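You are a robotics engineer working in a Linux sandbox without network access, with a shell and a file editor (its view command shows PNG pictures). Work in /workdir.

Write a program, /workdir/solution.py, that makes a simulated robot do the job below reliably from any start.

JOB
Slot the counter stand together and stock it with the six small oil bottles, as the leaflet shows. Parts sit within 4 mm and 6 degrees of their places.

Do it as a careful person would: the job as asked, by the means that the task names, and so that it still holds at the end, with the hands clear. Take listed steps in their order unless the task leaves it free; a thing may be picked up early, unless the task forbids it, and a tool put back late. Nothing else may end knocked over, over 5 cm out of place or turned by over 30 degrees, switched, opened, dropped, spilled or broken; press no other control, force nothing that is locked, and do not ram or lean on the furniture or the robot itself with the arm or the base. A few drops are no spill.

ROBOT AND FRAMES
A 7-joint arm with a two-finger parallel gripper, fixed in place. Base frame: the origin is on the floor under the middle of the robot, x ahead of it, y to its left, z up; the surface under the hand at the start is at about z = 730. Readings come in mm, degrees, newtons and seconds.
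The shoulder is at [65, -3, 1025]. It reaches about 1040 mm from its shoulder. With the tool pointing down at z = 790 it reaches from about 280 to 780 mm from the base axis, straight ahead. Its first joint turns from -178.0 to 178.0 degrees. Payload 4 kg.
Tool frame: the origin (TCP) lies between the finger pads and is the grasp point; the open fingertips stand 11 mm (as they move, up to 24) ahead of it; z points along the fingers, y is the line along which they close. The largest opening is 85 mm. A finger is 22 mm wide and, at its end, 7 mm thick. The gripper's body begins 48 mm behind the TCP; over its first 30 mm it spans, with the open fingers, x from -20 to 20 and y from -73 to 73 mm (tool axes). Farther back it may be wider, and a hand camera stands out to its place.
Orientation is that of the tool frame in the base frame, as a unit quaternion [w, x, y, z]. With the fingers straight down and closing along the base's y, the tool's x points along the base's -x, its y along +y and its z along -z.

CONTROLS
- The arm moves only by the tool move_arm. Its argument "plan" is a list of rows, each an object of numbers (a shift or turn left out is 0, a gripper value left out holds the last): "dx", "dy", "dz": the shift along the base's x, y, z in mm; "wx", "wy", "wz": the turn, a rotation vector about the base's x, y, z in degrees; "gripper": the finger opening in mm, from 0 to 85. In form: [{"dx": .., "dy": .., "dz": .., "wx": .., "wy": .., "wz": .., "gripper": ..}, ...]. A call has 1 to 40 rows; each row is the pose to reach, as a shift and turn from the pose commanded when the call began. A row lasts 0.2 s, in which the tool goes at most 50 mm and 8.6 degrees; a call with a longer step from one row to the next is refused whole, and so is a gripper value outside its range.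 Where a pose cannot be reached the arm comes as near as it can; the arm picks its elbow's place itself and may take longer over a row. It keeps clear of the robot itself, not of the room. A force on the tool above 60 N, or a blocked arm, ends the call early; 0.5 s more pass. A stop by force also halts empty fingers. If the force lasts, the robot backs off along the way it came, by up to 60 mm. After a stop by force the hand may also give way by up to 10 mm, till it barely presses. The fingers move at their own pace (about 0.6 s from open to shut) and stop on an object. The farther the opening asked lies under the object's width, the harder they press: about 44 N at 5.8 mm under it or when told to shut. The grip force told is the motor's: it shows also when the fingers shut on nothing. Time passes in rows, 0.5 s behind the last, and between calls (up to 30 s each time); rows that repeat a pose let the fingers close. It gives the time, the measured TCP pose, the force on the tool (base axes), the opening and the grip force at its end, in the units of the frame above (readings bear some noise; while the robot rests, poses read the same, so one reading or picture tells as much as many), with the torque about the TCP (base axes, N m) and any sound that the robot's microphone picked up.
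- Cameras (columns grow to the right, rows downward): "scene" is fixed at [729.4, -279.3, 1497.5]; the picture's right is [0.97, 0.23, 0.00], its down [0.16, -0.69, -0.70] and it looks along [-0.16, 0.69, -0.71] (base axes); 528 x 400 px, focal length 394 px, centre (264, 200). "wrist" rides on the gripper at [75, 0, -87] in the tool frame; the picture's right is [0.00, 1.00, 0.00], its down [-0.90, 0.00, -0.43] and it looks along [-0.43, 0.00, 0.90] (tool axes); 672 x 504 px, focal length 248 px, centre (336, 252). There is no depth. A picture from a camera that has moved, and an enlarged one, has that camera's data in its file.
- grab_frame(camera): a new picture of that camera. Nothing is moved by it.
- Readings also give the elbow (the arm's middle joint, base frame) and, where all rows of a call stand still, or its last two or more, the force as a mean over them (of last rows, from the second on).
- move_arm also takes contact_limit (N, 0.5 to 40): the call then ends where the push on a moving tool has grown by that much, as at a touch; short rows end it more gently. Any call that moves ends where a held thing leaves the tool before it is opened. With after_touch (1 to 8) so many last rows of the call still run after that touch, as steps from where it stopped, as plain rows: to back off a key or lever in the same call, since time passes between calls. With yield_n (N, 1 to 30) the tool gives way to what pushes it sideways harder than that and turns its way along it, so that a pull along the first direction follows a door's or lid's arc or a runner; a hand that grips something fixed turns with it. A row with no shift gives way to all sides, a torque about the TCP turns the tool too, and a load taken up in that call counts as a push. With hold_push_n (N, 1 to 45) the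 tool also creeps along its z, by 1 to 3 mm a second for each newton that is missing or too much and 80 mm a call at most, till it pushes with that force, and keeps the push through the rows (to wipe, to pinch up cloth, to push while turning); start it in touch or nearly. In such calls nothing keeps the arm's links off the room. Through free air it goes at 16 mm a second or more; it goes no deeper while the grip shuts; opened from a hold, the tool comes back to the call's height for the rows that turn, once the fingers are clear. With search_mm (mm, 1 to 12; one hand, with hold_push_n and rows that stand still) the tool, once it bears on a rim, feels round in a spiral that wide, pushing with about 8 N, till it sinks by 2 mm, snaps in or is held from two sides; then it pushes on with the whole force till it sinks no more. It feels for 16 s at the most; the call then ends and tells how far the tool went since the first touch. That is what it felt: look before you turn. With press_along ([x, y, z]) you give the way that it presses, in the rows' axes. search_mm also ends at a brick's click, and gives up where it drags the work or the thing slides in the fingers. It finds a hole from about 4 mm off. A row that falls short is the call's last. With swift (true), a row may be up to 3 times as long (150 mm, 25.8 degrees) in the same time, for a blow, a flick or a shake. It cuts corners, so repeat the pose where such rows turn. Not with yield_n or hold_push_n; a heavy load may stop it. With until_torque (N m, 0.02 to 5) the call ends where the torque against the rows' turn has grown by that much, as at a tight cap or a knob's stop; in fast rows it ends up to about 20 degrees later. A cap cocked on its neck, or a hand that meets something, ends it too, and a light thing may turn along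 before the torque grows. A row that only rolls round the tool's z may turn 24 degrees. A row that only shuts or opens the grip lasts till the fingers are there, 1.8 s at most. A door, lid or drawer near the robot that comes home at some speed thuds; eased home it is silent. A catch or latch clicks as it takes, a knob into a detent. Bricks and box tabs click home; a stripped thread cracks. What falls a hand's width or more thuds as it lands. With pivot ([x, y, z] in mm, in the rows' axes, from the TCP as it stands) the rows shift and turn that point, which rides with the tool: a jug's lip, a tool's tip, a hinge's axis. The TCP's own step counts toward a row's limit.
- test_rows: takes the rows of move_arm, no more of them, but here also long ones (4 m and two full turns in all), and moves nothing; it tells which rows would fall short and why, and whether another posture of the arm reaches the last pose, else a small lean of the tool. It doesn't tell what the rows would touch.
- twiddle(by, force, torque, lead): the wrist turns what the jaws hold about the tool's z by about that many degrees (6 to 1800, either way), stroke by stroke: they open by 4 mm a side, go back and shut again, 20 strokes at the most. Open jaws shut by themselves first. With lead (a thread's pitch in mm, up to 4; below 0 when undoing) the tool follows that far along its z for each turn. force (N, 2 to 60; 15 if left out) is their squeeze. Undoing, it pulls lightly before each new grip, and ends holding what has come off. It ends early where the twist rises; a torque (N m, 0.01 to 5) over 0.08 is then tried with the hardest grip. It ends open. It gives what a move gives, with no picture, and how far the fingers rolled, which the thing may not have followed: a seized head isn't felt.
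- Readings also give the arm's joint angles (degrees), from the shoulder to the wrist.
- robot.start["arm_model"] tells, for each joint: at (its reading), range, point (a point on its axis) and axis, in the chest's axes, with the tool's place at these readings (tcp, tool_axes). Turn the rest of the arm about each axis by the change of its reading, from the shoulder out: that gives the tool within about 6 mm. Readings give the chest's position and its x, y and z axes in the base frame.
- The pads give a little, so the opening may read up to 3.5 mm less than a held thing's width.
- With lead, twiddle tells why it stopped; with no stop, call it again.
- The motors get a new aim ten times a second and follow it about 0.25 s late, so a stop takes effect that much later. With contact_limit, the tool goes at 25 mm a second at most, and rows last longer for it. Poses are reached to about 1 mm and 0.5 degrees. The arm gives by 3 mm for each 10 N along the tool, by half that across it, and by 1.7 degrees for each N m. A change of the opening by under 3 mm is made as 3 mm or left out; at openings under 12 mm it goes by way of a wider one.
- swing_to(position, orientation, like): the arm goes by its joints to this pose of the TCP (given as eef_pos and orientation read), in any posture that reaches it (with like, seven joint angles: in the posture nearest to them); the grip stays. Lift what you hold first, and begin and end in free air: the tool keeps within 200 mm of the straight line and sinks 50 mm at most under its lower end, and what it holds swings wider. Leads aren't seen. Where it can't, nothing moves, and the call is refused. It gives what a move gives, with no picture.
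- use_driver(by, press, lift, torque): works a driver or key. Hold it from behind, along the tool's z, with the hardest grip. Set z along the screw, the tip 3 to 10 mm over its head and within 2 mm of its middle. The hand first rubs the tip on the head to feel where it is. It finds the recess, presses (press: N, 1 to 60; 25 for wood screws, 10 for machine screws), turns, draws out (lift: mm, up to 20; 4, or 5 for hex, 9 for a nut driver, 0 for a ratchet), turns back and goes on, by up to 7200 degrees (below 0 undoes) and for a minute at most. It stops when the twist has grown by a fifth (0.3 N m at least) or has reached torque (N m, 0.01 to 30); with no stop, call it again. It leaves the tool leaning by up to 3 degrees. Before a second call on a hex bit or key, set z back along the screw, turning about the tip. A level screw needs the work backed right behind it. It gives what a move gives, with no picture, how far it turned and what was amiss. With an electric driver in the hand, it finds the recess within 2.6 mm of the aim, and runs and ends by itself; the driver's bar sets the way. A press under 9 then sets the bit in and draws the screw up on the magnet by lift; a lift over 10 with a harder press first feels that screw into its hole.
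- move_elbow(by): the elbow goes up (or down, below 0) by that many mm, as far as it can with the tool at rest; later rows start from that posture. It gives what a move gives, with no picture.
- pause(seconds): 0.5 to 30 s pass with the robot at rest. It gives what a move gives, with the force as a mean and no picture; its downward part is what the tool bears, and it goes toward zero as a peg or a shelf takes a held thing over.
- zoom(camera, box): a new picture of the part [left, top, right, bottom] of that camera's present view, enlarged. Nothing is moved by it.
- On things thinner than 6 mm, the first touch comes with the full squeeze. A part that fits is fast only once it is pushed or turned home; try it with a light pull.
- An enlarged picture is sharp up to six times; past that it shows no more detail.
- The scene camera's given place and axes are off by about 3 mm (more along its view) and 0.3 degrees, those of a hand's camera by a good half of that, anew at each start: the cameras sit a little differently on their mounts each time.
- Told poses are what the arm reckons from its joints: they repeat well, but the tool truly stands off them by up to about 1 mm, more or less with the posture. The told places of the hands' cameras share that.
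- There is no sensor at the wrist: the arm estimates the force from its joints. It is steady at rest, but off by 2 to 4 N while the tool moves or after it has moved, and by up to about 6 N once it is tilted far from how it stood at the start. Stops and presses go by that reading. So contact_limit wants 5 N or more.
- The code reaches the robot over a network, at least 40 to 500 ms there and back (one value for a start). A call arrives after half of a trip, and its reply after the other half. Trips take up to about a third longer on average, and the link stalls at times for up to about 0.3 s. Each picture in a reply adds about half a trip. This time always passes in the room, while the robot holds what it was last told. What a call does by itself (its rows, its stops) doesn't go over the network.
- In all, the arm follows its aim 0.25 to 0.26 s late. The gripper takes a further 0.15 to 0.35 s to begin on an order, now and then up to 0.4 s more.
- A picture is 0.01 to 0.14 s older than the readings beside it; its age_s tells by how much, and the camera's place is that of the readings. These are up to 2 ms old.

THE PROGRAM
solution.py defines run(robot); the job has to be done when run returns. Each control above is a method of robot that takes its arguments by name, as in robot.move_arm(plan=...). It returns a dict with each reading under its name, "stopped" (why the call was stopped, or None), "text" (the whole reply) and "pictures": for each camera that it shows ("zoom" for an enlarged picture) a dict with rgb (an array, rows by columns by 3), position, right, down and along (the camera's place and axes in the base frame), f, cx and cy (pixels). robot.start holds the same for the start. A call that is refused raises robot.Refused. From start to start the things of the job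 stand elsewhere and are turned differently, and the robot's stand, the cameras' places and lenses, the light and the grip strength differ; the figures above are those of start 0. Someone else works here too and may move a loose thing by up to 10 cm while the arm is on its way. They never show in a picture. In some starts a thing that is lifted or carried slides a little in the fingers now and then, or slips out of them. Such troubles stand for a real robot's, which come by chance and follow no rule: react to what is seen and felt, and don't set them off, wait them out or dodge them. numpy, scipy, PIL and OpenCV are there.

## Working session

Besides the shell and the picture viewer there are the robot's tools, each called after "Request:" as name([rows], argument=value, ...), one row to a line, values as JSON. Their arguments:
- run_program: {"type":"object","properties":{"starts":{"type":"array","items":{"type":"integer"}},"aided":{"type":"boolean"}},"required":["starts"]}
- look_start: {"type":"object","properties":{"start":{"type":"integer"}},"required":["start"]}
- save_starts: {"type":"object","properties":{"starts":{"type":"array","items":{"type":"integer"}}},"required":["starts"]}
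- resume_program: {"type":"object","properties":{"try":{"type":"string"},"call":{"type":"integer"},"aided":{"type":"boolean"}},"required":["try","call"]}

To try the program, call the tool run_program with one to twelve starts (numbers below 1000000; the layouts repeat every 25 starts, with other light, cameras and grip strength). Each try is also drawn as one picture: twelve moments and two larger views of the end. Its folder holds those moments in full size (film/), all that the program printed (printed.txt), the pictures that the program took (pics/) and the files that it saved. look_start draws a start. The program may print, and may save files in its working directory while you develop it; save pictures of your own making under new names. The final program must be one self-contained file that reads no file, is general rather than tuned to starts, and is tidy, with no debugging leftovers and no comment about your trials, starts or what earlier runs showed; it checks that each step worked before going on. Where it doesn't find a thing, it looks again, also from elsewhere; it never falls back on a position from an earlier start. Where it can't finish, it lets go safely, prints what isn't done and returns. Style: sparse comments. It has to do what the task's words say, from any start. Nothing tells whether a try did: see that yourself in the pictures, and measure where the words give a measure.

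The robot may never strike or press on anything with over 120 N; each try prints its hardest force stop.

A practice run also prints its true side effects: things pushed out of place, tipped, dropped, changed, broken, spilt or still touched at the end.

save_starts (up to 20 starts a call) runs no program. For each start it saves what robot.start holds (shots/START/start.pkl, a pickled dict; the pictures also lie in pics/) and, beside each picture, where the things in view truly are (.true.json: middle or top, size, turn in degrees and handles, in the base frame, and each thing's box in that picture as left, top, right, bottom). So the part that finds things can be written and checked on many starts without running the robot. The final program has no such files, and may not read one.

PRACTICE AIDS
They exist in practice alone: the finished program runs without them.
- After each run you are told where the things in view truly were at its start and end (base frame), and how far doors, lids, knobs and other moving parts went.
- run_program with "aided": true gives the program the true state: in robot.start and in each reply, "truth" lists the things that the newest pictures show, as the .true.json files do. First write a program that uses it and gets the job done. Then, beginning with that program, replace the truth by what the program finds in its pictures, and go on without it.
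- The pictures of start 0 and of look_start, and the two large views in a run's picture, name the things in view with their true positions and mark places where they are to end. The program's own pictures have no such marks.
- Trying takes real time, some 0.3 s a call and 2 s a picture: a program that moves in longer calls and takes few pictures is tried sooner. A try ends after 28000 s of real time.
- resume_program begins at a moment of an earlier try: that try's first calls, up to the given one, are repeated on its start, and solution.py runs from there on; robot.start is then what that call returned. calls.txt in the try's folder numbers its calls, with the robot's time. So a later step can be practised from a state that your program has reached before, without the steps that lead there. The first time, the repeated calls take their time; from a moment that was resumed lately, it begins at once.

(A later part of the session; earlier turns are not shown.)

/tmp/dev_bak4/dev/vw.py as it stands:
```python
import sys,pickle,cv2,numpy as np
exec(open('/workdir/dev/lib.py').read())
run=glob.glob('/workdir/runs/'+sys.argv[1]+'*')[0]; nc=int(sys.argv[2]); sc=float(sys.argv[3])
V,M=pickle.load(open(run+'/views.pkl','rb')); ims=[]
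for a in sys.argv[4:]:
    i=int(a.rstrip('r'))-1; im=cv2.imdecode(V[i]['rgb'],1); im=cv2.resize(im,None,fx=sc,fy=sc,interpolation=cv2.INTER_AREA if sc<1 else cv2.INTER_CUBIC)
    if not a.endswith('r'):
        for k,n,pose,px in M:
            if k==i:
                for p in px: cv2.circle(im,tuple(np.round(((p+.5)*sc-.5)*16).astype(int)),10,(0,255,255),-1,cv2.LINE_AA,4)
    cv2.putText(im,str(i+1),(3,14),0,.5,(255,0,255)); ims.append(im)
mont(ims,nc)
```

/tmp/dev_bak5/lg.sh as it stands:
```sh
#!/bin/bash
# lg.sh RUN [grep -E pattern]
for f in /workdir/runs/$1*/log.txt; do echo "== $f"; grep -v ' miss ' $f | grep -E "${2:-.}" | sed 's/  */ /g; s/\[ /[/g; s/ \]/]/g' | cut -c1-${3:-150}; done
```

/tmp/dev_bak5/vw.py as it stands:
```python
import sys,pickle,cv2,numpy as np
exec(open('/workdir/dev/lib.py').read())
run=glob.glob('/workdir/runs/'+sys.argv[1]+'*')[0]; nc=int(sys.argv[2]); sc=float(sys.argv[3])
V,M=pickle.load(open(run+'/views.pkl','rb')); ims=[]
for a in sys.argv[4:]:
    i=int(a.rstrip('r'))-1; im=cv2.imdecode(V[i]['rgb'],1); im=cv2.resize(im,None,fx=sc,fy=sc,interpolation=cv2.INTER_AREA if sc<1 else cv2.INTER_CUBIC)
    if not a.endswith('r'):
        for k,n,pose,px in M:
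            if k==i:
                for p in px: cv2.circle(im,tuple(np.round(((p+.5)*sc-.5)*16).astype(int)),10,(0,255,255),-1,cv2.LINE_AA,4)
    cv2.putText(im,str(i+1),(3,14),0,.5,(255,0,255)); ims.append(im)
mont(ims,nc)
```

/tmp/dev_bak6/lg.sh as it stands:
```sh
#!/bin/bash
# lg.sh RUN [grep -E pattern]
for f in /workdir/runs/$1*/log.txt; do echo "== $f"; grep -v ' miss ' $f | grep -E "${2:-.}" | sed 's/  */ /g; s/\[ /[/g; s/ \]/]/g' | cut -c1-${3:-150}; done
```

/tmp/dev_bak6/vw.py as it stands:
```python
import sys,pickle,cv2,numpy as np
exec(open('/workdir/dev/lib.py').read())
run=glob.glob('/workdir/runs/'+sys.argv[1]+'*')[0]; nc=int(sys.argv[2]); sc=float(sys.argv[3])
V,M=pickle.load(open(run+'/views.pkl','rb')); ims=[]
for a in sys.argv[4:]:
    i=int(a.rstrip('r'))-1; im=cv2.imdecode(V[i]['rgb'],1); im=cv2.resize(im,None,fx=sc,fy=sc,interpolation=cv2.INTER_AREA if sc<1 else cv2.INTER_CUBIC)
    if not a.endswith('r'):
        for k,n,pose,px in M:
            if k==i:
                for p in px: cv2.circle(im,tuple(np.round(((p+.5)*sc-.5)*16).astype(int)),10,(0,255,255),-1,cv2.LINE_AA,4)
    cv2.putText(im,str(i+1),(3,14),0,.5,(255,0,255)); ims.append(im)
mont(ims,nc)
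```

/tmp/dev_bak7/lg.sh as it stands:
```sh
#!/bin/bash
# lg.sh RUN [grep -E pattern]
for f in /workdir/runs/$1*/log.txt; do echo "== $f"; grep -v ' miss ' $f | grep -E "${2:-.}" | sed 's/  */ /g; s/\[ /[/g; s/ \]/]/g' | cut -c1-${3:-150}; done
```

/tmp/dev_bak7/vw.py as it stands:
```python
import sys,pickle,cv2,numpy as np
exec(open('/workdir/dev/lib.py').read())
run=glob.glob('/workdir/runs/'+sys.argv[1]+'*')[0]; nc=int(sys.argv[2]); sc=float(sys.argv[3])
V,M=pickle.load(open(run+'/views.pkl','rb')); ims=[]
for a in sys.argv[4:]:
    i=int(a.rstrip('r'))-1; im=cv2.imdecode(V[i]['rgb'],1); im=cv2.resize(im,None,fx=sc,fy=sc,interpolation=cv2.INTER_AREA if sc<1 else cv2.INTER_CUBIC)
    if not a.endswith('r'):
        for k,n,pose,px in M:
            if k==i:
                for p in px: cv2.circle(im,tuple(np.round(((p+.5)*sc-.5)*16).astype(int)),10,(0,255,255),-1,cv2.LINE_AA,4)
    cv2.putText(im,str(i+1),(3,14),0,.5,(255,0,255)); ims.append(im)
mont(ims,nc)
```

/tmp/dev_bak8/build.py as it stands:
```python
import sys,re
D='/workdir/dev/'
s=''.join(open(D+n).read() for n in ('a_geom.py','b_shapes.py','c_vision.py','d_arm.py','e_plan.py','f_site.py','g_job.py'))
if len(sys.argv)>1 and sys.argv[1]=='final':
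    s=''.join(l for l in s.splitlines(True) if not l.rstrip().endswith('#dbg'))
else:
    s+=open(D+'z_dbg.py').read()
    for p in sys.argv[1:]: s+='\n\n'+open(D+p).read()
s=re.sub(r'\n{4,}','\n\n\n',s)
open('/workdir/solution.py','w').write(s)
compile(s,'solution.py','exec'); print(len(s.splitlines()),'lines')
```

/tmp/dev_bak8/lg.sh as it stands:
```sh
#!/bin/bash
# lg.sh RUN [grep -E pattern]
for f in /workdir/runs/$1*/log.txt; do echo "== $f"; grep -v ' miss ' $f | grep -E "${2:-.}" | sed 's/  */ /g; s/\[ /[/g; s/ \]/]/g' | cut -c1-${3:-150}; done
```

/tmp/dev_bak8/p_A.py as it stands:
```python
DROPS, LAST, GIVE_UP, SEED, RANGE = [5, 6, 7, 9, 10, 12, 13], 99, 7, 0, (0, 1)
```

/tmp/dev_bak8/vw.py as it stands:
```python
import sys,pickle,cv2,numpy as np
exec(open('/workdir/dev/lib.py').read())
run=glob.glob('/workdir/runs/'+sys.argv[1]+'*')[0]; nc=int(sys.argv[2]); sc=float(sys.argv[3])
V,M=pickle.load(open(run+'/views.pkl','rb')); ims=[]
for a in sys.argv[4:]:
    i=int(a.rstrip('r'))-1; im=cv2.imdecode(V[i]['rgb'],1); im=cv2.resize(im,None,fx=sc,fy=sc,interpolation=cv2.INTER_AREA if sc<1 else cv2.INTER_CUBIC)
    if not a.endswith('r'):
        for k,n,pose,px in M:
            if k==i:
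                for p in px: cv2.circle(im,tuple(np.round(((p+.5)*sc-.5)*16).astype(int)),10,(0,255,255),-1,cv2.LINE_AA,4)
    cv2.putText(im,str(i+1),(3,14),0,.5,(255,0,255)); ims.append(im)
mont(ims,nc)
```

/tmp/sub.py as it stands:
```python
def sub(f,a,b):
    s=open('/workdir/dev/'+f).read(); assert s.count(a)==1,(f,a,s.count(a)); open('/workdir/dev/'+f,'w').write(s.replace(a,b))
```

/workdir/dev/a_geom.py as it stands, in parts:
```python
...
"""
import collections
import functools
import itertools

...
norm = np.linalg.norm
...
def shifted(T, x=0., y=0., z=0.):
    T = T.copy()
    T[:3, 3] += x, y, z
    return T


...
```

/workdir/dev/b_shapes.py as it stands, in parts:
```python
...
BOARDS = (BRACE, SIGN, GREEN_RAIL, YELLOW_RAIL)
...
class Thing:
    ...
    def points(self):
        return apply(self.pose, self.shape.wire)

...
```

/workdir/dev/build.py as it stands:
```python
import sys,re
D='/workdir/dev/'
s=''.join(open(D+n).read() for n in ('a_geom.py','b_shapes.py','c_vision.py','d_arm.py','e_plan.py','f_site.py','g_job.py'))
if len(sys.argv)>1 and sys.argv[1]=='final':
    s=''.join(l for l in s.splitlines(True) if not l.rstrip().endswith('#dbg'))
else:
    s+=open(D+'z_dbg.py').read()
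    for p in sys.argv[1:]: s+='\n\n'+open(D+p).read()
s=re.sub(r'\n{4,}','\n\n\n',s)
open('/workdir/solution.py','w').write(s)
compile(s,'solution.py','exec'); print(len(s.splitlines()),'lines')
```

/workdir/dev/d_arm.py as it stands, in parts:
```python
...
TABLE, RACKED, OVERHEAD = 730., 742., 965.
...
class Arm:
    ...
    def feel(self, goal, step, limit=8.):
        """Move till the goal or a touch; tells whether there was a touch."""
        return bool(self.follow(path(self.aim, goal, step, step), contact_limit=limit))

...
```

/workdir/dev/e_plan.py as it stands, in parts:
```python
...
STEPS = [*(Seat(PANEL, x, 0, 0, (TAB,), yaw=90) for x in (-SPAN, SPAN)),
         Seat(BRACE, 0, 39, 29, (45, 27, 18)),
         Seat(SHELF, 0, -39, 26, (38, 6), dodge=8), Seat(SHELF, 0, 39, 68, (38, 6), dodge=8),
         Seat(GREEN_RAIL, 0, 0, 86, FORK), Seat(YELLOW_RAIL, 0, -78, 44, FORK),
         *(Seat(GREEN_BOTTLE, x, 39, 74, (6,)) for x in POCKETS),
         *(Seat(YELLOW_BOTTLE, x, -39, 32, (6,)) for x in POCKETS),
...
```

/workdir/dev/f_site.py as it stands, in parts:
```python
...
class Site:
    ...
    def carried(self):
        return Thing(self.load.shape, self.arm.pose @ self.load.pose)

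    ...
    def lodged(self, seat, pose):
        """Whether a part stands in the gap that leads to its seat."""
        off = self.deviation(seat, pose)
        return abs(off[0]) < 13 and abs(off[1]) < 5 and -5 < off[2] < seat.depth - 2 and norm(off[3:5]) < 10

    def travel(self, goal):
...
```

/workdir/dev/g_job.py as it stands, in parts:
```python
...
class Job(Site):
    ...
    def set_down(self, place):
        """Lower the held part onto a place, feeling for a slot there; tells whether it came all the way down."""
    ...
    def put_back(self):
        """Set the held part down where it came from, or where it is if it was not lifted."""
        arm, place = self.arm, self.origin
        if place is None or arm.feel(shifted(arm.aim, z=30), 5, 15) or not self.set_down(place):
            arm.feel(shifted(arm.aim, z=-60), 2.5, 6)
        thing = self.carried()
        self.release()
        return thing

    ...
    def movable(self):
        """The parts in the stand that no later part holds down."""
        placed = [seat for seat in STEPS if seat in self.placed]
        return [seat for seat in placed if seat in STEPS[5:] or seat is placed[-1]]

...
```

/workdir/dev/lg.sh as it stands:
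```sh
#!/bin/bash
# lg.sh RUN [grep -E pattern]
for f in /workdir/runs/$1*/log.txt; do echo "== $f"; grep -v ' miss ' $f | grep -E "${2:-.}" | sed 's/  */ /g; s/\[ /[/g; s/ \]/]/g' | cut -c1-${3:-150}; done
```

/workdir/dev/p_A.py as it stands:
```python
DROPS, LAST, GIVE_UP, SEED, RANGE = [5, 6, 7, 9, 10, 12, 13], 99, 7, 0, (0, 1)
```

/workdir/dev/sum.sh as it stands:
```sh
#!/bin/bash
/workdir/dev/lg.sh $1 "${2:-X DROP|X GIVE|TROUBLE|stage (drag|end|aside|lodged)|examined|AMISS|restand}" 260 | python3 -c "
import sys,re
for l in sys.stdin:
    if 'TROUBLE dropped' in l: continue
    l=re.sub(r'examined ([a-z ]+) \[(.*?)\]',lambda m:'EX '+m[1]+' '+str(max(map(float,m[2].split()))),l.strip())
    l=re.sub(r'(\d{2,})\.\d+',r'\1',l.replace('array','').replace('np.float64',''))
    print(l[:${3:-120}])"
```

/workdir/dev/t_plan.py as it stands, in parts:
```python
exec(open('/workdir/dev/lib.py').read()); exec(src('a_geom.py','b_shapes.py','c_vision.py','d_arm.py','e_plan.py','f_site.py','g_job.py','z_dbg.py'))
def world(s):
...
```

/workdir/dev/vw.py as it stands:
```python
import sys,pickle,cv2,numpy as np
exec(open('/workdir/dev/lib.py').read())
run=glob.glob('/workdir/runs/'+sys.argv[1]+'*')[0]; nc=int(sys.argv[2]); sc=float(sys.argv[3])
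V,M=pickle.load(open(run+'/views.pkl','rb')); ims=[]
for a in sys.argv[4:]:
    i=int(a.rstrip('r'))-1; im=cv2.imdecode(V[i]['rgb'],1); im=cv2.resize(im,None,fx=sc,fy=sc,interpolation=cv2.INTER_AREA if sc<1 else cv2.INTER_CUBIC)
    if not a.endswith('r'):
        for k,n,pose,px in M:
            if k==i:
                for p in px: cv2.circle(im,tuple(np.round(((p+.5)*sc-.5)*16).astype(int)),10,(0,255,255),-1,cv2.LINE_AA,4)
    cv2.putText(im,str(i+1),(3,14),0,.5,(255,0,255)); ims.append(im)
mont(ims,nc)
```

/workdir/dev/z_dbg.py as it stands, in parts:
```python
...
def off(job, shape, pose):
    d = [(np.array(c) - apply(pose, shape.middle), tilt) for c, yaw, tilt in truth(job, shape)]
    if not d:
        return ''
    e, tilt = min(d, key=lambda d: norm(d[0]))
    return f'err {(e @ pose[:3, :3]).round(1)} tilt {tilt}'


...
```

Request:
run_program(starts=[26,27,28,35,30,34], aided=true)

```text
start 26: the program ran to its end; ended at 1394 s after 533 calls; force stops 0; side effects: none; picture: runs/034_start26/film.png
truly, at the start (base frame, mm): stand foot middle [508.0, 387.0, 740.0], turned -37.0 degrees; side panel middle [395.0, 527.0, 845.0], turned -41.0 degrees; side panel middle [611.0, 246.0, 845.0], turned -45.0 degrees; cross brace middle [364.0, 554.0, 760.0], turned 49.0 degrees; yellow price rail middle [332.0, 582.0, 756.0], turned 49.0 degrees; green price rail middle [670.0, 187.0, 756.0], turned 45.0 degrees; sign board middle [641.0, 216.0, 769.0], turned 45.0 degrees; bottle shelf middle [219.0, 414.0, 736.0], turned -44.0 degrees; small palm oil bottle middle [249.0, 728.0, 788.0], turned -92.0 degrees; small palm oil bottle middle [204.0, 584.0, 788.0], turned -141.0 degrees; small palm oil bottle middle [429.0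, 725.0, 788.0], turned 40.0 degrees; bottle shelf middle [432.0, 228.0, 736.0], turned -45.0 degrees; small coconut oil bottle middle [667.0, 77.0, 788.0], turned 178.0 degrees; small coconut oil bottle middle [752.0, 141.0, 788.0], turned -125.0 degrees; small coconut oil bottle middle [811.0, 351.0, 788.0], turned 85.0 degrees; board holder middle [641.0, 216.0, 742.0], turned -45.0 degrees
truly, at the end (base frame, mm): stand foot middle [525.0, 377.0, 740.0], turned -37.0 degrees; side panel middle [586.0, 651.0, 782.0], turned -101.0 degrees; side panel middle [599.0, 322.0, 842.0], turned -37.0 degrees; cross brace middle [542.0, 538.0, 806.0], turned -100.0 degrees; yellow price rail middle [332.0, 582.0, 756.0], turned 49.0 degrees; green price rail middle [674.0, 185.0, 756.0], turned 47.0 degrees; sign board middle [644.0, 213.0, 769.0], turned 47.0 degrees; bottle shelf middle [219.0, 414.0, 736.0], turned -44.0 degrees; small palm oil bottle middle [249.0, 728.0, 788.0], turned -92.0 degrees; small palm oil bottle middle [204.0, 584.0, 788.0], turned -141.0 degrees; small palm oil bottle middle [429.0, 725.0, 788.0], turned 40.0 degrees; bottle shelf middle [432.0, 228.0, 736.0], turned -45.0 degrees; small coconut oil bottle middle [667.0, 77.0, 788.0], turned 178.0 degrees; small coconut oil bottle middle [752.0, 141.0, 788.0], turned -125.0 degrees; small coconut oil bottle middle [811.0, 351.0, 788.0], turned 85.0 degrees; board holder middle [644.0, 213.0, 742.0], turned -43.0 degrees
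gave up cross brace
["[35|137] TROUBLE dropped ('cross brace', array([529.66, 416.23, 939.99]))", "[57|212] TROUBLE the stand is not where it was ('cross brace', array([529.65, 416.02, 859.", '[57|215] TROUBLE something is in the way None', '[77|278] TROUBLE there is no way to hold the cross brace None', '[93|329] TROUBLE there is no way to hold the cross brace None', '[109|380] TROUBLE there is no way to hold the cross brace None'] 2 done
views 157 time 1393.2 cpu 782 MB 404

start 27: the program ran to its end; ended at 1533 s after 650 calls; force stops 0; side effects: none; picture: runs/034_start27/film.png
truly, at the start (base frame, mm): stand foot middle [499.0, 319.0, 740.0], turned -55.0 degrees; side panel middle [376.0, 518.0, 845.0], turned -39.0 degrees; side panel middle [637.0, 141.0, 845.0], turned -47.0 degrees; cross brace middle [343.0, 545.0, 760.0], turned 51.0 degrees; yellow price rail middle [311.0, 571.0, 756.0], turned 51.0 degrees; green price rail middle [694.0, 79.0, 756.0], turned 43.0 degrees; sign board middle [666.0, 110.0, 769.0], turned 43.0 degrees; bottle shelf middle [288.0, 273.0, 736.0], turned -48.0 degrees; small palm oil bottle middle [214.0, 586.0, 788.0], turned -122.0 degrees; small palm oil bottle middle [171.0, 491.0, 788.0], turned 156.0 degrees; small palm oil bottle middle [242.0, 429.0, 788.0], turned -142.0 degrees; bottle shelf middle [458.0, 118.0, 736.0], turned -39.0 degrees; small coconut oil bottle middle [664.0, -16.0, 788.0], turned -39.0 degrees; small coconut oil bottle middle [573.0, -33.0, 788.0], turned -1.0 degrees; small coconut oil bottle middle [864.0, 186.0, 788.0], turned -93.0 degrees; board holder middle [666.0, 110.0, 742.0], turned -47.0 degrees
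truly, at the end (base frame, mm): stand foot middle [498.0, 319.0, 740.0], turned -55.0 degrees; side panel middle [444.0, 396.0, 842.0], turned -55.0 degrees; side panel middle [552.0, 241.0, 841.0], turned -55.0 degrees; cross brace middle [530.0, 341.0, 786.0], turned -55.0 degrees; yellow price rail middle [311.0, 571.0, 756.0], turned 51.0 degrees; green price rail middle [694.0, 79.0, 756.0], turned 43.0 degrees; sign board middle [666.0, 110.0, 769.0], turned 43.0 degrees; bottle shelf middle [530.0, 341.0, 812.0], turned 125.0 degrees; small palm oil bottle middle [214.0, 586.0, 788.0], turned -122.0 degrees; small palm oil bottle middle [171.0, 491.0, 788.0], turned 156.0 degrees; small palm oil bottle middle [242.0, 429.0, 788.0], turned -142.0 degrees; bottle shelf middle [466.0, 297.0, 771.0], turned 125.0 degrees; small coconut oil bottle middle [664.0, -16.0, 788.0], turned -39.0 degrees; small coconut oil bottle middle [573.0, -33.0, 788.0], turned -1.0 degrees; small coconut oil bottle middle [864.0, 186.0, 788.0], turned -93.0 degrees; board holder middle [343.0, 545.0, 742.0], turned -39.0 degrees
["[33|131] TROUBLE dropped ('cross brace', array([507.11, 364.57, 988.61]))", "[77|342] TROUBLE dropped ('shelf', array([458.62, 253.72, 880.4 ]))", "[106|470] TROUBLE dropped ('shelf', array([521.87, 335.4 , 972.9 ]))", '[132|577] TROUBLE the shelf was not gripped None'] 5 done
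views 151 time 1532.5 cpu 475 MB 397

start 28: the program ran to its end; ended at 1366 s after 568 calls; force stops 0; side effects: none; picture: runs/034_start28/film.png
truly, at the start (base frame, mm): stand foot middle [515.0, 273.0, 740.0], turned 149.0 degrees; side panel middle [321.0, 386.0, 845.0], turned -40.0 degrees; side panel middle [640.0, 104.0, 845.0], turned -49.0 degrees; cross brace middle [288.0, 413.0, 760.0], turned 50.0 degrees; yellow price rail middle [256.0, 440.0, 756.0], turned 50.0 degrees; green price rail middle [695.0, 41.0, 756.0], turned 41.0 degrees; sign board middle [667.0, 73.0, 769.0], turned 41.0 degrees; bottle shelf middle [294.0, 204.0, 736.0], turned -50.0 degrees; small palm oil bottle middle [187.0, 476.0, 788.0], turned -163.0 degrees; small palm oil bottle middle [286.0, 616.0, 788.0], turned 9.0 degrees; small palm oil bottle middle [353.0, 587.0, 788.0], turned 115.0 degrees; bottle shelf middle [462.0, 39.0, 736.0], turned -49.0 degrees; small coconut oil bottle middle [753.0, 6.0, 788.0], turned -83.0 degrees; small coconut oil bottle middle [567.0, -84.0, 788.0], turned -9.0 degrees; small coconut oil bottle middle [856.0, 105.0, 788.0], turned 160.0 degrees; board holder middle [667.0, 73.0, 742.0], turned -49.0 degrees
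truly, at the end (base frame, mm): stand foot middle [510.0, 274.0, 740.0], turned 149.0 degrees; side panel middle [430.0, 322.0, 842.0], turned -31.0 degrees; side panel middle [592.0, 225.0, 842.0], turned -31.0 degrees; cross brace middle [530.0, 308.0, 786.0], turned -31.0 degrees; yellow price rail middle [256.0, 440.0, 756.0], turned 50.0 degrees; green price rail middle [695.0, 41.0, 756.0], turned 41.0 degrees; sign board middle [667.0, 73.0, 769.0], turned 41.0 degrees; bottle shelf middle [530.0, 307.0, 812.0], turned -31.0 degrees; small palm oil bottle middle [187.0, 476.0, 788.0], turned -163.0 degrees; small palm oil bottle middle [286.0, 616.0, 788.0], turned 9.0 degrees; small palm oil bottle middle [353.0, 587.0, 788.0], turned 115.0 degrees; bottle shelf middle [490.0, 241.0, 770.0], turned -30.0 degrees; small coconut oil bottle middle [753.0, 6.0, 788.0], turned -83.0 degrees; small coconut oil bottle middle [567.0, -84.0, 788.0], turned -9.0 degrees; small coconut oil bottle middle [856.0, 105.0, 788.0], turned 160.0 degrees; board holder middle [667.0, 73.0, 742.0], turned -49.0 degrees
["[33|131] TROUBLE dropped ('cross brace', array([532.82, 304.48, 990.61]))", "[64|292] TROUBLE dropped ('shelf', array([437.94, 224.08, 881.1 ]))", "[103|481] TROUBLE dropped ('shelf', array([433.06, 271.64, 971.3 ]))"] 5 done
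views 126 time 1365.8 cpu 382 MB 398

start 35: the program ran to its end; ended at 1277 s after 558 calls; force stops 0; side effects: none; picture: runs/034_start35/film.png
truly, at the start (base frame, mm): stand foot middle [489.0, 307.0, 740.0], turned -40.0 degrees; side panel middle [361.0, 421.0, 845.0], turned -43.0 degrees; side panel middle [619.0, 173.0, 845.0], turned -32.0 degrees; cross brace middle [330.0, 450.0, 760.0], turned 47.0 degrees; yellow price rail middle [299.0, 478.0, 756.0], turned 47.0 degrees; green price rail middle [690.0, 128.0, 756.0], turned 58.0 degrees; sign board middle [655.0, 150.0, 769.0], turned 58.0 degrees; bottle shelf middle [210.0, 293.0, 736.0], turned -54.0 degrees; small palm oil bottle middle [154.0, 620.0, 788.0], turned 11.0 degrees; small palm oil bottle middle [131.0, 422.0, 788.0], turned 44.0 degrees; small palm oil bottle middle [279.0, 573.0, 788.0], turned -174.0 degrees; bottle shelf middle [432.0, 105.0, 736.0], turned -50.0 degrees; small coconut oil bottle middle [588.0, -24.0, 788.0], turned -36.0 degrees; small coconut oil bottle middle [727.0, 56.0, 788.0], turned 117.0 degrees; small coconut oil bottle middle [784.0, 84.0, 788.0], turned -50.0 degrees; board holder middle [330.0, 450.0, 742.0], turned -43.0 degrees
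truly, at the end (base frame, mm): stand foot middle [487.0, 307.0, 740.0], turned -39.0 degrees; side panel middle [415.0, 367.0, 842.0], turned -39.0 degrees; side panel middle [561.0, 247.0, 841.0], turned -39.0 degrees; cross brace middle [512.0, 338.0, 786.0], turned -39.0 degrees; yellow price rail middle [299.0, 478.0, 756.0], turned 47.0 degrees; green price rail middle [690.0, 128.0, 756.0], turned 58.0 degrees; sign board middle [655.0, 150.0, 769.0], turned 58.0 degrees; bottle shelf middle [512.0, 337.0, 812.0], turned 140.0 degrees; small palm oil bottle middle [154.0, 620.0, 788.0], turned 11.0 degrees; small palm oil bottle middle [131.0, 422.0, 788.0], turned 44.0 degrees; small palm oil bottle middle [279.0, 573.0, 788.0], turned -174.0 degrees; bottle shelf middle [463.0, 277.0, 771.0], turned -39.0 degrees; small coconut oil bottle middle [588.0, -24.0, 788.0], turned -36.0 degrees; small coconut oil bottle middle [727.0, 56.0, 788.0], turned 117.0 degrees; small coconut oil bottle middle [784.0, 84.0, 788.0], turned -50.0 degrees; board holder middle [655.0, 150.0, 742.0], turned -32.0 degrees
["[33|130] TROUBLE dropped ('cross brace', array([444.82, 380.98, 990.09]))", "[68|297] TROUBLE dropped ('shelf', array([442.7 , 167.56, 827.8 ]))", "[99|447] TROUBLE dropped ('shelf', array([321.53, 308.12, 874.  ]))"] 5 done
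views 127 time 1276.4 cpu 371 MB 401

start 30: the program ran to its end; ended at 1351 s after 615 calls; force stops 0; side effects: none; picture: runs/034_start30/film.png
truly, at the start (base frame, mm): stand foot middle [615.0, 373.0, 740.0], turned -43.0 degrees; side panel middle [441.0, 448.0, 845.0], turned -49.0 degrees; side panel middle [697.0, 199.0, 845.0], turned -39.0 degrees; cross brace middle [413.0, 479.0, 760.0], turned 41.0 degrees; yellow price rail middle [386.0, 511.0, 756.0], turned 41.0 degrees; green price rail middle [762.0, 146.0, 756.0], turned 51.0 degrees; sign board middle [730.0, 173.0, 769.0], turned 51.0 degrees; bottle shelf middle [360.0, 300.0, 736.0], turned -49.0 degrees; small palm oil bottle middle [237.0, 576.0, 788.0], turned -49.0 degrees; small palm oil bottle middle [235.0, 401.0, 788.0], turned 129.0 degrees; small palm oil bottle middle [395.0, 614.0, 788.0], turned 178.0 degrees; bottle shelf middle [516.0, 127.0, 736.0], turned -52.0 degrees; small coconut oil bottle middle [751.0, -21.0, 788.0], turned 122.0 degrees; small coconut oil bottle middle [930.0, 207.0, 788.0], turned -120.0 degrees; small coconut oil bottle middle [798.0, 74.0, 788.0], turned -154.0 degrees; board holder middle [413.0, 479.0, 742.0], turned -49.0 degrees
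truly, at the end (base frame, mm): stand foot middle [560.0, 313.0, 740.0], turned -43.0 degrees; side panel middle [491.0, 376.0, 842.0], turned -42.0 degrees; side panel middle [630.0, 249.0, 841.0], turned -42.0 degrees; cross brace middle [586.0, 342.0, 786.0], turned 137.0 degrees; yellow price rail middle [386.0, 511.0, 756.0], turned 41.0 degrees; green price rail middle [762.0, 146.0, 756.0], turned 51.0 degrees; sign board middle [730.0, 173.0, 769.0], turned 51.0 degrees; bottle shelf middle [586.0, 341.0, 812.0], turned 138.0 degrees; small palm oil bottle middle [237.0, 576.0, 788.0], turned -49.0 degrees; small palm oil bottle middle [235.0, 401.0, 788.0], turned 129.0 degrees; small palm oil bottle middle [395.0, 614.0, 788.0], turned 178.0 degrees; bottle shelf middle [533.0, 284.0, 770.0], turned -42.0 degrees; small coconut oil bottle middle [751.0, -21.0, 788.0], turned 122.0 degrees; small coconut oil bottle middle [930.0, 207.0, 788.0], turned -120.0 degrees; small coconut oil bottle middle [798.0, 74.0, 788.0], turned -154.0 degrees; board holder middle [730.0, 173.0, 742.0], turned -39.0 degrees
["[35|141] TROUBLE dropped ('cross brace', array([533.91, 382.44, 989.99]))", "[92|416] TROUBLE dropped ('shelf', array([516.52, 126.1 , 797.7 ]))", "[114|528] TROUBLE dropped ('shelf', array([527.36, 326.4 , 971.8 ]))"] 5 done
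views 137 time 1350.9 cpu 380 MB 397

start 34: the program ran to its end; ended at 1242 s after 561 calls; force stops 0; side effects: none; picture: runs/034_start34/film.png
truly, at the start (base frame, mm): stand foot middle [464.0, 381.0, 740.0], turned -43.0 degrees; side panel middle [274.0, 487.0, 845.0], turned -53.0 degrees; side panel middle [577.0, 254.0, 845.0], turned -47.0 degrees; cross brace middle [248.0, 521.0, 760.0], turned 37.0 degrees; yellow price rail middle [223.0, 554.0, 756.0], turned 37.0 degrees; green price rail middle [635.0, 193.0, 756.0], turned 43.0 degrees; sign board middle [606.0, 224.0, 769.0], turned 43.0 degrees; bottle shelf middle [253.0, 301.0, 736.0], turned -44.0 degrees; small palm oil bottle middle [392.0, 552.0, 788.0], turned 50.0 degrees; small palm oil bottle middle [150.0, 631.0, 788.0], turned 36.0 degrees; small palm oil bottle middle [119.0, 429.0, 788.0], turned 164.0 degrees; bottle shelf middle [439.0, 98.0, 736.0], turned -44.0 degrees; small coconut oil bottle middle [771.0, 174.0, 788.0], turned 164.0 degrees; small coconut oil bottle middle [632.0, 66.0, 788.0], turned -40.0 degrees; small coconut oil bottle middle [574.0, 26.0, 788.0], turned -107.0 degrees; board holder middle [606.0, 224.0, 742.0], turned -47.0 degrees
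truly, at the end (base frame, mm): stand foot middle [460.0, 382.0, 740.0], turned -42.0 degrees; side panel middle [391.0, 445.0, 842.0], turned -43.0 degrees; side panel middle [531.0, 318.0, 841.0], turned -42.0 degrees; cross brace middle [487.0, 410.0, 786.0], turned -43.0 degrees; yellow price rail middle [223.0, 555.0, 756.0], turned 37.0 degrees; green price rail middle [635.0, 193.0, 756.0], turned 43.0 degrees; sign board middle [606.0, 224.0, 769.0], turned 43.0 degrees; bottle shelf middle [434.0, 353.0, 770.0], turned 138.0 degrees; small palm oil bottle middle [392.0, 552.0, 788.0], turned 50.0 degrees; small palm oil bottle middle [150.0, 631.0, 788.0], turned 36.0 degrees; small palm oil bottle middle [119.0, 429.0, 788.0], turned 164.0 degrees; bottle shelf middle [487.0, 410.0, 812.0], turned -43.0 degrees; small coconut oil bottle middle [771.0, 174.0, 788.0], turned 164.0 degrees; small coconut oil bottle middle [632.0, 66.0, 788.0], turned -40.0 degrees; small coconut oil bottle middle [574.0, 26.0, 788.0], turned -107.0 degrees; board holder middle [606.0, 224.0, 742.0], turned -47.0 degrees
["[33|131] TROUBLE dropped ('cross brace', array([488.69, 408.21, 901.19]))", "[56|233] TROUBLE dropped ('shelf', array([341.02, 322.73, 874.2 ]))", "[94|433] TROUBLE dropped ('shelf', array([477.25, 381.9 , 964.4 ]))"] 5 done
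views 126 time 1242.2 cpu 389 MB 401
```

```bash
cd /workdir; dev/sum.sh 034_start26 'X DROP|X LIES|TROUBLE|stage|examined|AMISS|restand|pick|sight|in hand|stand |sits|lean|width' 140 | sed -n '22,62p'; sed 's/  */ /g; s/\[ /[/g; s/ \]/]/g' runs/034_start26/log.txt | grep -E '^\[5[3-7]\|' | grep miss | cut -c1-170 | tail -12
```

```text
[32|120] stage seat cross brace 1
[32|123] pick cross brace [-4. 0. 37] lean 16 firm [63. 50. 0. 85. 8. 30. -20.]
[33|128] sight [1.49 0.9 -0. 0. 0. 0.08] 0.96 err [0.6 -0.9 0.] tilt 0
[35|133] sight [0.35 0.31 -0. 0. 0. -0.04] 0.96 err [0.2 -1.3 0.] tilt 0
[35|134] width 6.0 [-2.2 -0.3 1.] 20
[35|137] X DROP cross brace 20 20 [529 416 939]
[35|140] X LIES cross brace [533, 420, 813] -37 13 in stand [0. 44. 83.]
[48|182] EX cross brace 1.04 [532 418 812] [-0. 0.22 0.98] err [-0.4 1.6 0.5] tilt 13
[51|191] sits side panel [-0.65 0.07 0.03 0.25 0.22 0.03] 0.83 err [1.5 -0.6 0.5] tilt 0
[51|191] sits side panel [-0.45 0.05 0.65 -0.08 0.14 0.13] 0.88 err [0.9 -0.6 -0.2] tilt 0
[51|191] lean [0.3, -0.1] si(-94,842)t0 si(95,842)t0 cr(0,813)t13
[51|191] stage seat cross brace 2
[51|194] pick cross brace [-4. 0. 37] lean 20 firm [49. 46. 0. 82. 24. 40. -105.]
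[52|199] sight [0.42 0.41 0. 0. 0. -0.02] 1.0 err [-0.8 1.2 0.5] tilt 13
[54|204] sight [0.18 0.46 0. -0. -0. -0.04] 1.0 err [-1. 0.7 0.6] tilt 13
[54|205] width 6.0 [-2.4 -0.8 -0.5] 19
[56|211] in hand [-0. 0.09 8.55 -0. -0. -0.2] 0.86 err [-1.1 0.4 -11] tilt 15
[57|212] stand [0.25 -0.81 0. 0. 0. 1.54] 0.28
[57|212] TROUBLE the stand is not where it was ('cross brace', ([529, 416, 859]))
[57|215] TROUBLE something is in the way None
[70|257] EX cross brace 1.57 [540 537 806] [-0.48 0.87 0.04] err [1.2 0.2 1.] tilt 89
[74|269] EX sign board 1.36 [642 212 770] [-0. -0. 1.] err [1.2 -0.3 -1.5] tilt 0
[77|278] sits side panel [0.04 -0.38 -0.5 0.13 -0.02 0.06] 0.01 err [0.9 -187 1.4] tilt 1
[77|278] sits side panel [-0.19 -0.18 0.73 -1.63 0.23 -0.05] 0.85 err [0.9 -0.5 -0.2] tilt 1
[77|278] lean [0.3, -1.6] si(93,842)t1
[77|278] TROUBLE there is no way to hold the cross brace None
[90|320] EX cross brace 1.56 [540 537 806] [-0.48 0.87 0.04] err [1.2 -0.2 0.9] tilt 89
[93|329] sits side panel [-0.05 -0.12 -0.58 0.56 0.11 0.07] 0.01 err [0.8 -186 2.9] tilt 1
[93|329] sits side panel [-0.34 -0.18 0.67 -1.58 0.37 -0.07] 0.86 err [0.9 -0.4 -0.1] tilt 1
[93|329] lean [0.3, -1.6] si(93,842)t1
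[93|329] TROUBLE there is no way to hold the cross brace None
[106|371] EX cross brace 1.56 [541 537 806] [0.48 -0.87 0.03] err [-1.2 0.2 0.7] tilt 89
[109|380] sits side panel [0.03 0.04 -0.26 0.63 -0.02 0.01] 0.01 err [1.1 -186 2.8] tilt 1
[109|380] sits side panel [-0.31 -0.16 0.66 -1.63 0.22 -0.07] 0.86 err [1. -0.4 -0.1] tilt 1
[109|380] lean [0.3, -1.6] si(93,842)t1
[109|380] TROUBLE there is no way to hold the cross brace None
[122|422] EX cross brace 1.63 [540 537 806] [0.48 -0.87 0.04] err [-1.1 -0.3 1.1] tilt 89
[125|431] sits side panel [0.07 -0.54 0.64 0.36 -0.11 -0.06] 0.01 err [1.6 -186 1.] tilt 1
[125|431] sits side panel [-0.34 -0.13 1.05 -1.67 0.2 -0.05] 0.87 err [1.2 -0.6 -0.5] tilt 1
[125|431] lean [0.3, -1.7] si(93,842)t1
[125|431] TROUBLE there is no way to hold the cross brace None
[54|206] miss [0.19 -0.42 -1.75] [-0.27 -0.05 -0.02] F [-1.8 -0.3 -5.1] [-0.01, -0.06, 0.11] j [59.2, 44.6, 17.7, 82.4, 4.2, 40.6, -89.4] 
[54|207] miss [0.09 -0.21 -0.46] [0.77 -0.46 -0.02] F [-0.7 -0.2 -7.5] [0.32, -0.07, 0.11] j [56.9, 47.9, 16.6, 60.3, 3.8, 70.0, -83.8] 
[54|208] miss [-0.01 -0.61 -0.03] [-0.51 0.08 -0.1] F [-2.8 1.5 -4.9] [-0.08, -0.23, 0.12] j [57.1, 51.4, 16.6, 62.4, 3.7, 65.9, -84.8] 
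[57|213] miss [0.09 -0.21 -0.33] [-0.33 -0.1 -0.07] F [-1.8 0.4 -7.3] [-0.05, -0.29, -0.05] j [57.1, 49.6, 16.7, 60.2, 3.9, 69.5, -84.1] 
[57|214] miss [0.26 -1.1 -0.21] [-0.32 0.25 0.11] F [-1.3 -1.5 -0.2] [0.27, -0.01, 0.19] j [58.5, 38.9, 17.5, 73.6, 4.5, 54.7, -86.8] 
[57|215] miss [5.66 -2.3 9.09] [0.29 -0.42 -0.45] F [-1.7 0.8 1.2] [-0.07, -0.16, 0.15] j [58.5, 44.2, 17.8, 80.3, 4.1, 42.3, -89.0] stopped in row 6: the force on the to
[57|216] miss [0.1 0.2 0.26] [-0.06 -0.11 0.1] F [-2.5 -0.2 -1.5] [0.16, -0.21, 0.07] j [57.0, 34.8, 18.1, 54.5, 4.0, 76.5, -83.0] 
[57|219] miss [0.6 -0.21 -0.94] [0.27 0.05 -0.02] F [-2.3 0.3 0.2] [-0.01, -0.18, -0.06] j [13.3, 23.4, 11.0, 71.0, -5.7, 71.1, 4.1] 
```

```bash
cd /workdir; python dev/vw.py 034_start26 4 0.55 46 47 52 53 55 56 57 60r
```

```text
(no output)
```

View /tmp/m.png

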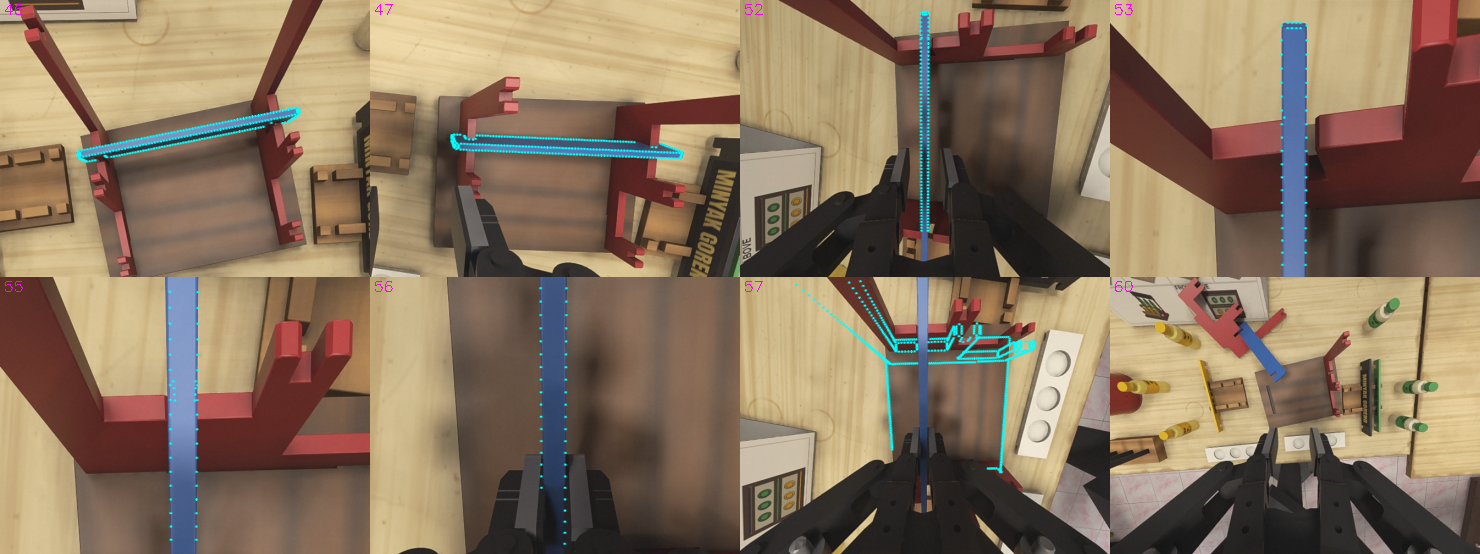

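```bash
cd /workdir; for s in 27 28 30 34 35; do dev/sum.sh 034_start$s 'X LIES|TROUBLE|stage (drag|end|aside|lodged)|AMISS|restand' 95 | sed -E 's/^\[[0-9|]*\] //; s/cross brace/br/; s/bottle shelf/sh/; s/stage //; s/\[[0-9, ]*\] -?[0-9.]* ([0-9]*) in stand/t\1/' | tr '\n' ';'; echo; done;  dev/sum.sh 034_start27 'TROUBLE|stage|EX|examined|pick|sight|width' 130 | grep -B6 -A7 'not gripped'
```

```text
== /workdir/runs/034_start27/log.txt;X LIES br t86 [-33. 57. 63.];end br 2;aside br 3;X LIES sh t48 [-1. 29. 102.];aside shelf 2;TROUBLE the shelf was not gripped None;
== /workdir/runs/034_start28/log.txt;X LIES br t8 [1. 42. 81.];lodged br 2;lodged br 3;X LIES sh t12 [-44. -102. 24.];aside shelf 2;drag shelf [-44 4.04 0.] 12 lean 0;X LIES sh t17 [-34. -134. 32.];
== /workdir/runs/034_start30/log.txt;X LIES br t91 [-53. 51. 68.];drag br [-14 -2.31 0.] 12 lean 20;aside br 3;end br 4;aside br 5;
== /workdir/runs/034_start34/log.txt;lodged br 2;X LIES sh t10 [-50. -120. 21.];lodged shelf 3;X LIES sh t61 [9. 22. 107.];aside shelf 2;
== /workdir/runs/034_start35/log.txt;X LIES br t51 [-29. 39. 71.];aside br 2;aside shelf 2;X LIES sh t17 [-136. -105. 22.];aside shelf 2;
[125|538] sight [0.06 -0.16 0. -0. -0. -0.1] 0.77 err [1.2 -0.6 0.9] tilt 48
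[125|539] width 12 [2.4 -1. 1.8] 42
[131|565] EX shelf 1.81 [367 216 735] [0. 0. 1.] err [-1.1 1.9 0.1] tilt 0
[131|565] stage seat shelf 3
[131|568] pick shelf [0. 0. 23] lean 6 firm [30. 39. 0. 120. -16. 22. 106.]
[132|573] sight [0.08 -0.36 0. 0. 0. -0.01] 1.0 err [1.1 -1.6 -0.] tilt 0
[132|577] TROUBLE the shelf was not gripped None
[144|616] stage seat shelf 4
[144|619] pick shelf [0. 0. 22] lean 0 firm [46. 39. 0. 120. 0. 21. 74.]
[145|624] sight [0.25 -0.8 0. 0. 0. 0.07] 0.9 err [0.8 -1.3 0.] tilt 0
[147|629] sight [0.14 0.19 0. 0. 0. -0.01] 0.74 err [0.6 -1.5 0.] tilt 0
[147|630] width 54 [0.5 -0.2 1.4] 42
```

```bash
cd /workdir; sed 's/  */ /g; s/\[ /[/g; s/ \]/]/g' runs/034_start27/log.txt | grep -E '^\[132\|57' | cut -c1-260; python - <<'E'
exec(open('/tmp/sub.py').read())
sub('g_job.py',"""        arm, place = self.arm, self.origin
        if place is None or arm.feel(shifted(arm.aim, z=30), 5, 15) or not self.set_down(place):
            arm.feel(shifted(arm.aim, z=-60), 2.5, 6)
        thing = self.carried()
""","""        arm, down = self.arm, False
        with contextlib.suppress(Trouble):
            down = self.origin is not None and not arm.feel(shifted(arm.aim, z=30), 5, 15) and self.set_down(self.origin)
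        if not down:
            arm.feel(shifted(arm.aim, z=TABLE - 5 - self.carried().points()[:, 2].min()), 2.5, 6)
        thing = self.carried()
""")
sub('g_job.py',"Set the held part down where it came from, or where it is if it was not lifted.","Set the held part down where it came from, or else on what is below it.")
sub('a_geom.py',"import collections\n","import collections\nimport contextlib\n")
sub('g_job.py',"if seat in STEPS[5:] or seat is placed[-1]]","if seat in STEPS[5:] or seat is placed[-1] or placed[-1] in PANELS]")
sub('f_site.py',"""        return abs(off[0]) < 13 and abs(off[1]) < 5 and -5 < off[2] < seat.depth - 2 and norm(off[3:5]) < 10
""","""        aside, tilt = (8, 16) if seat.shape in BOARDS else (5, 10)
        return abs(off[0]) < 13 and abs(off[1]) < aside and -5 < off[2] < seat.depth - 2 and norm(off[3:5]) < tilt
""")
E
grep -n "def lodged" -A6 dev/f_site.py
```

```text
[132|573] sight [0.08 -0.36 0. 0. 0. -0.01] 1.0 err [1.1 -1.6 -0.] tilt 0
[132|574] miss [-0.74 -0.18 0.03] [-0.15 0.42 -0.09] F [0. -0.5 2.1] [-0.11, -0.19, 0.06] j [19.3, 33.7, -14.5, 118.2, 3.8, 29.3, 85.7] 
[132|575] miss [0.56 -0.08 5.83] [-0.15 0.42 -0.09] F [0. 0.7 3.2] [-0.38, -0.16, 0.2] j [20.4, 39.0, -13.1, 119.1, 5.4, 23.1, 84.9] stopped in row 12: the force on the tool changed by as much as was asked; the commanded pose now lies on the row's line, as far
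[132|576] fingers 70 69.9 
[132|577] miss [-0.56 0.11 0.1] [0.04 -0.16 -0.01] F [0.5 -0.4 2.1] [-0.17, -0.02, -0.19] j [19.0, 34.0, -15.0, 118.2, 4.6, 29.0, 85.0] 
[132|577] TROUBLE the shelf was not gripped None
[132|578] miss [-0.58 -0.01 -0.04] [0.24 -0.25 -0.02] F [-0.1 -0.2 2.8] [-0.11, -0.19, 0.12] j [12.5, 10.2, -21.2, 88.3, -2.5, 82.0, 87.5] 
[132|579] fingers 30 30.0 
64:    def lodged(self, seat, pose):
65-        """Whether a part stands in the gap that leads to its seat."""
66-        off = self.deviation(seat, pose)
67-        aside, tilt = (8, 16) if seat.shape in BOARDS else (5, 10)
68-        return abs(off[0]) < 13 and abs(off[1]) < aside and -5 < off[2] < seat.depth - 2 and norm(off[3:5]) < tilt
69-
70-    def travel(self, goal):
```

```bash
cd /workdir; echo 'DROPS, LAST, GIVE_UP, SEED, RANGE = [5, 6, 8, 9, 10, 12, 13], 99, 9, 0, (0.1, 1)' > dev/p_A.py; python dev/build.py p_drop.py p_A.py
```

```text
2075 lines
```

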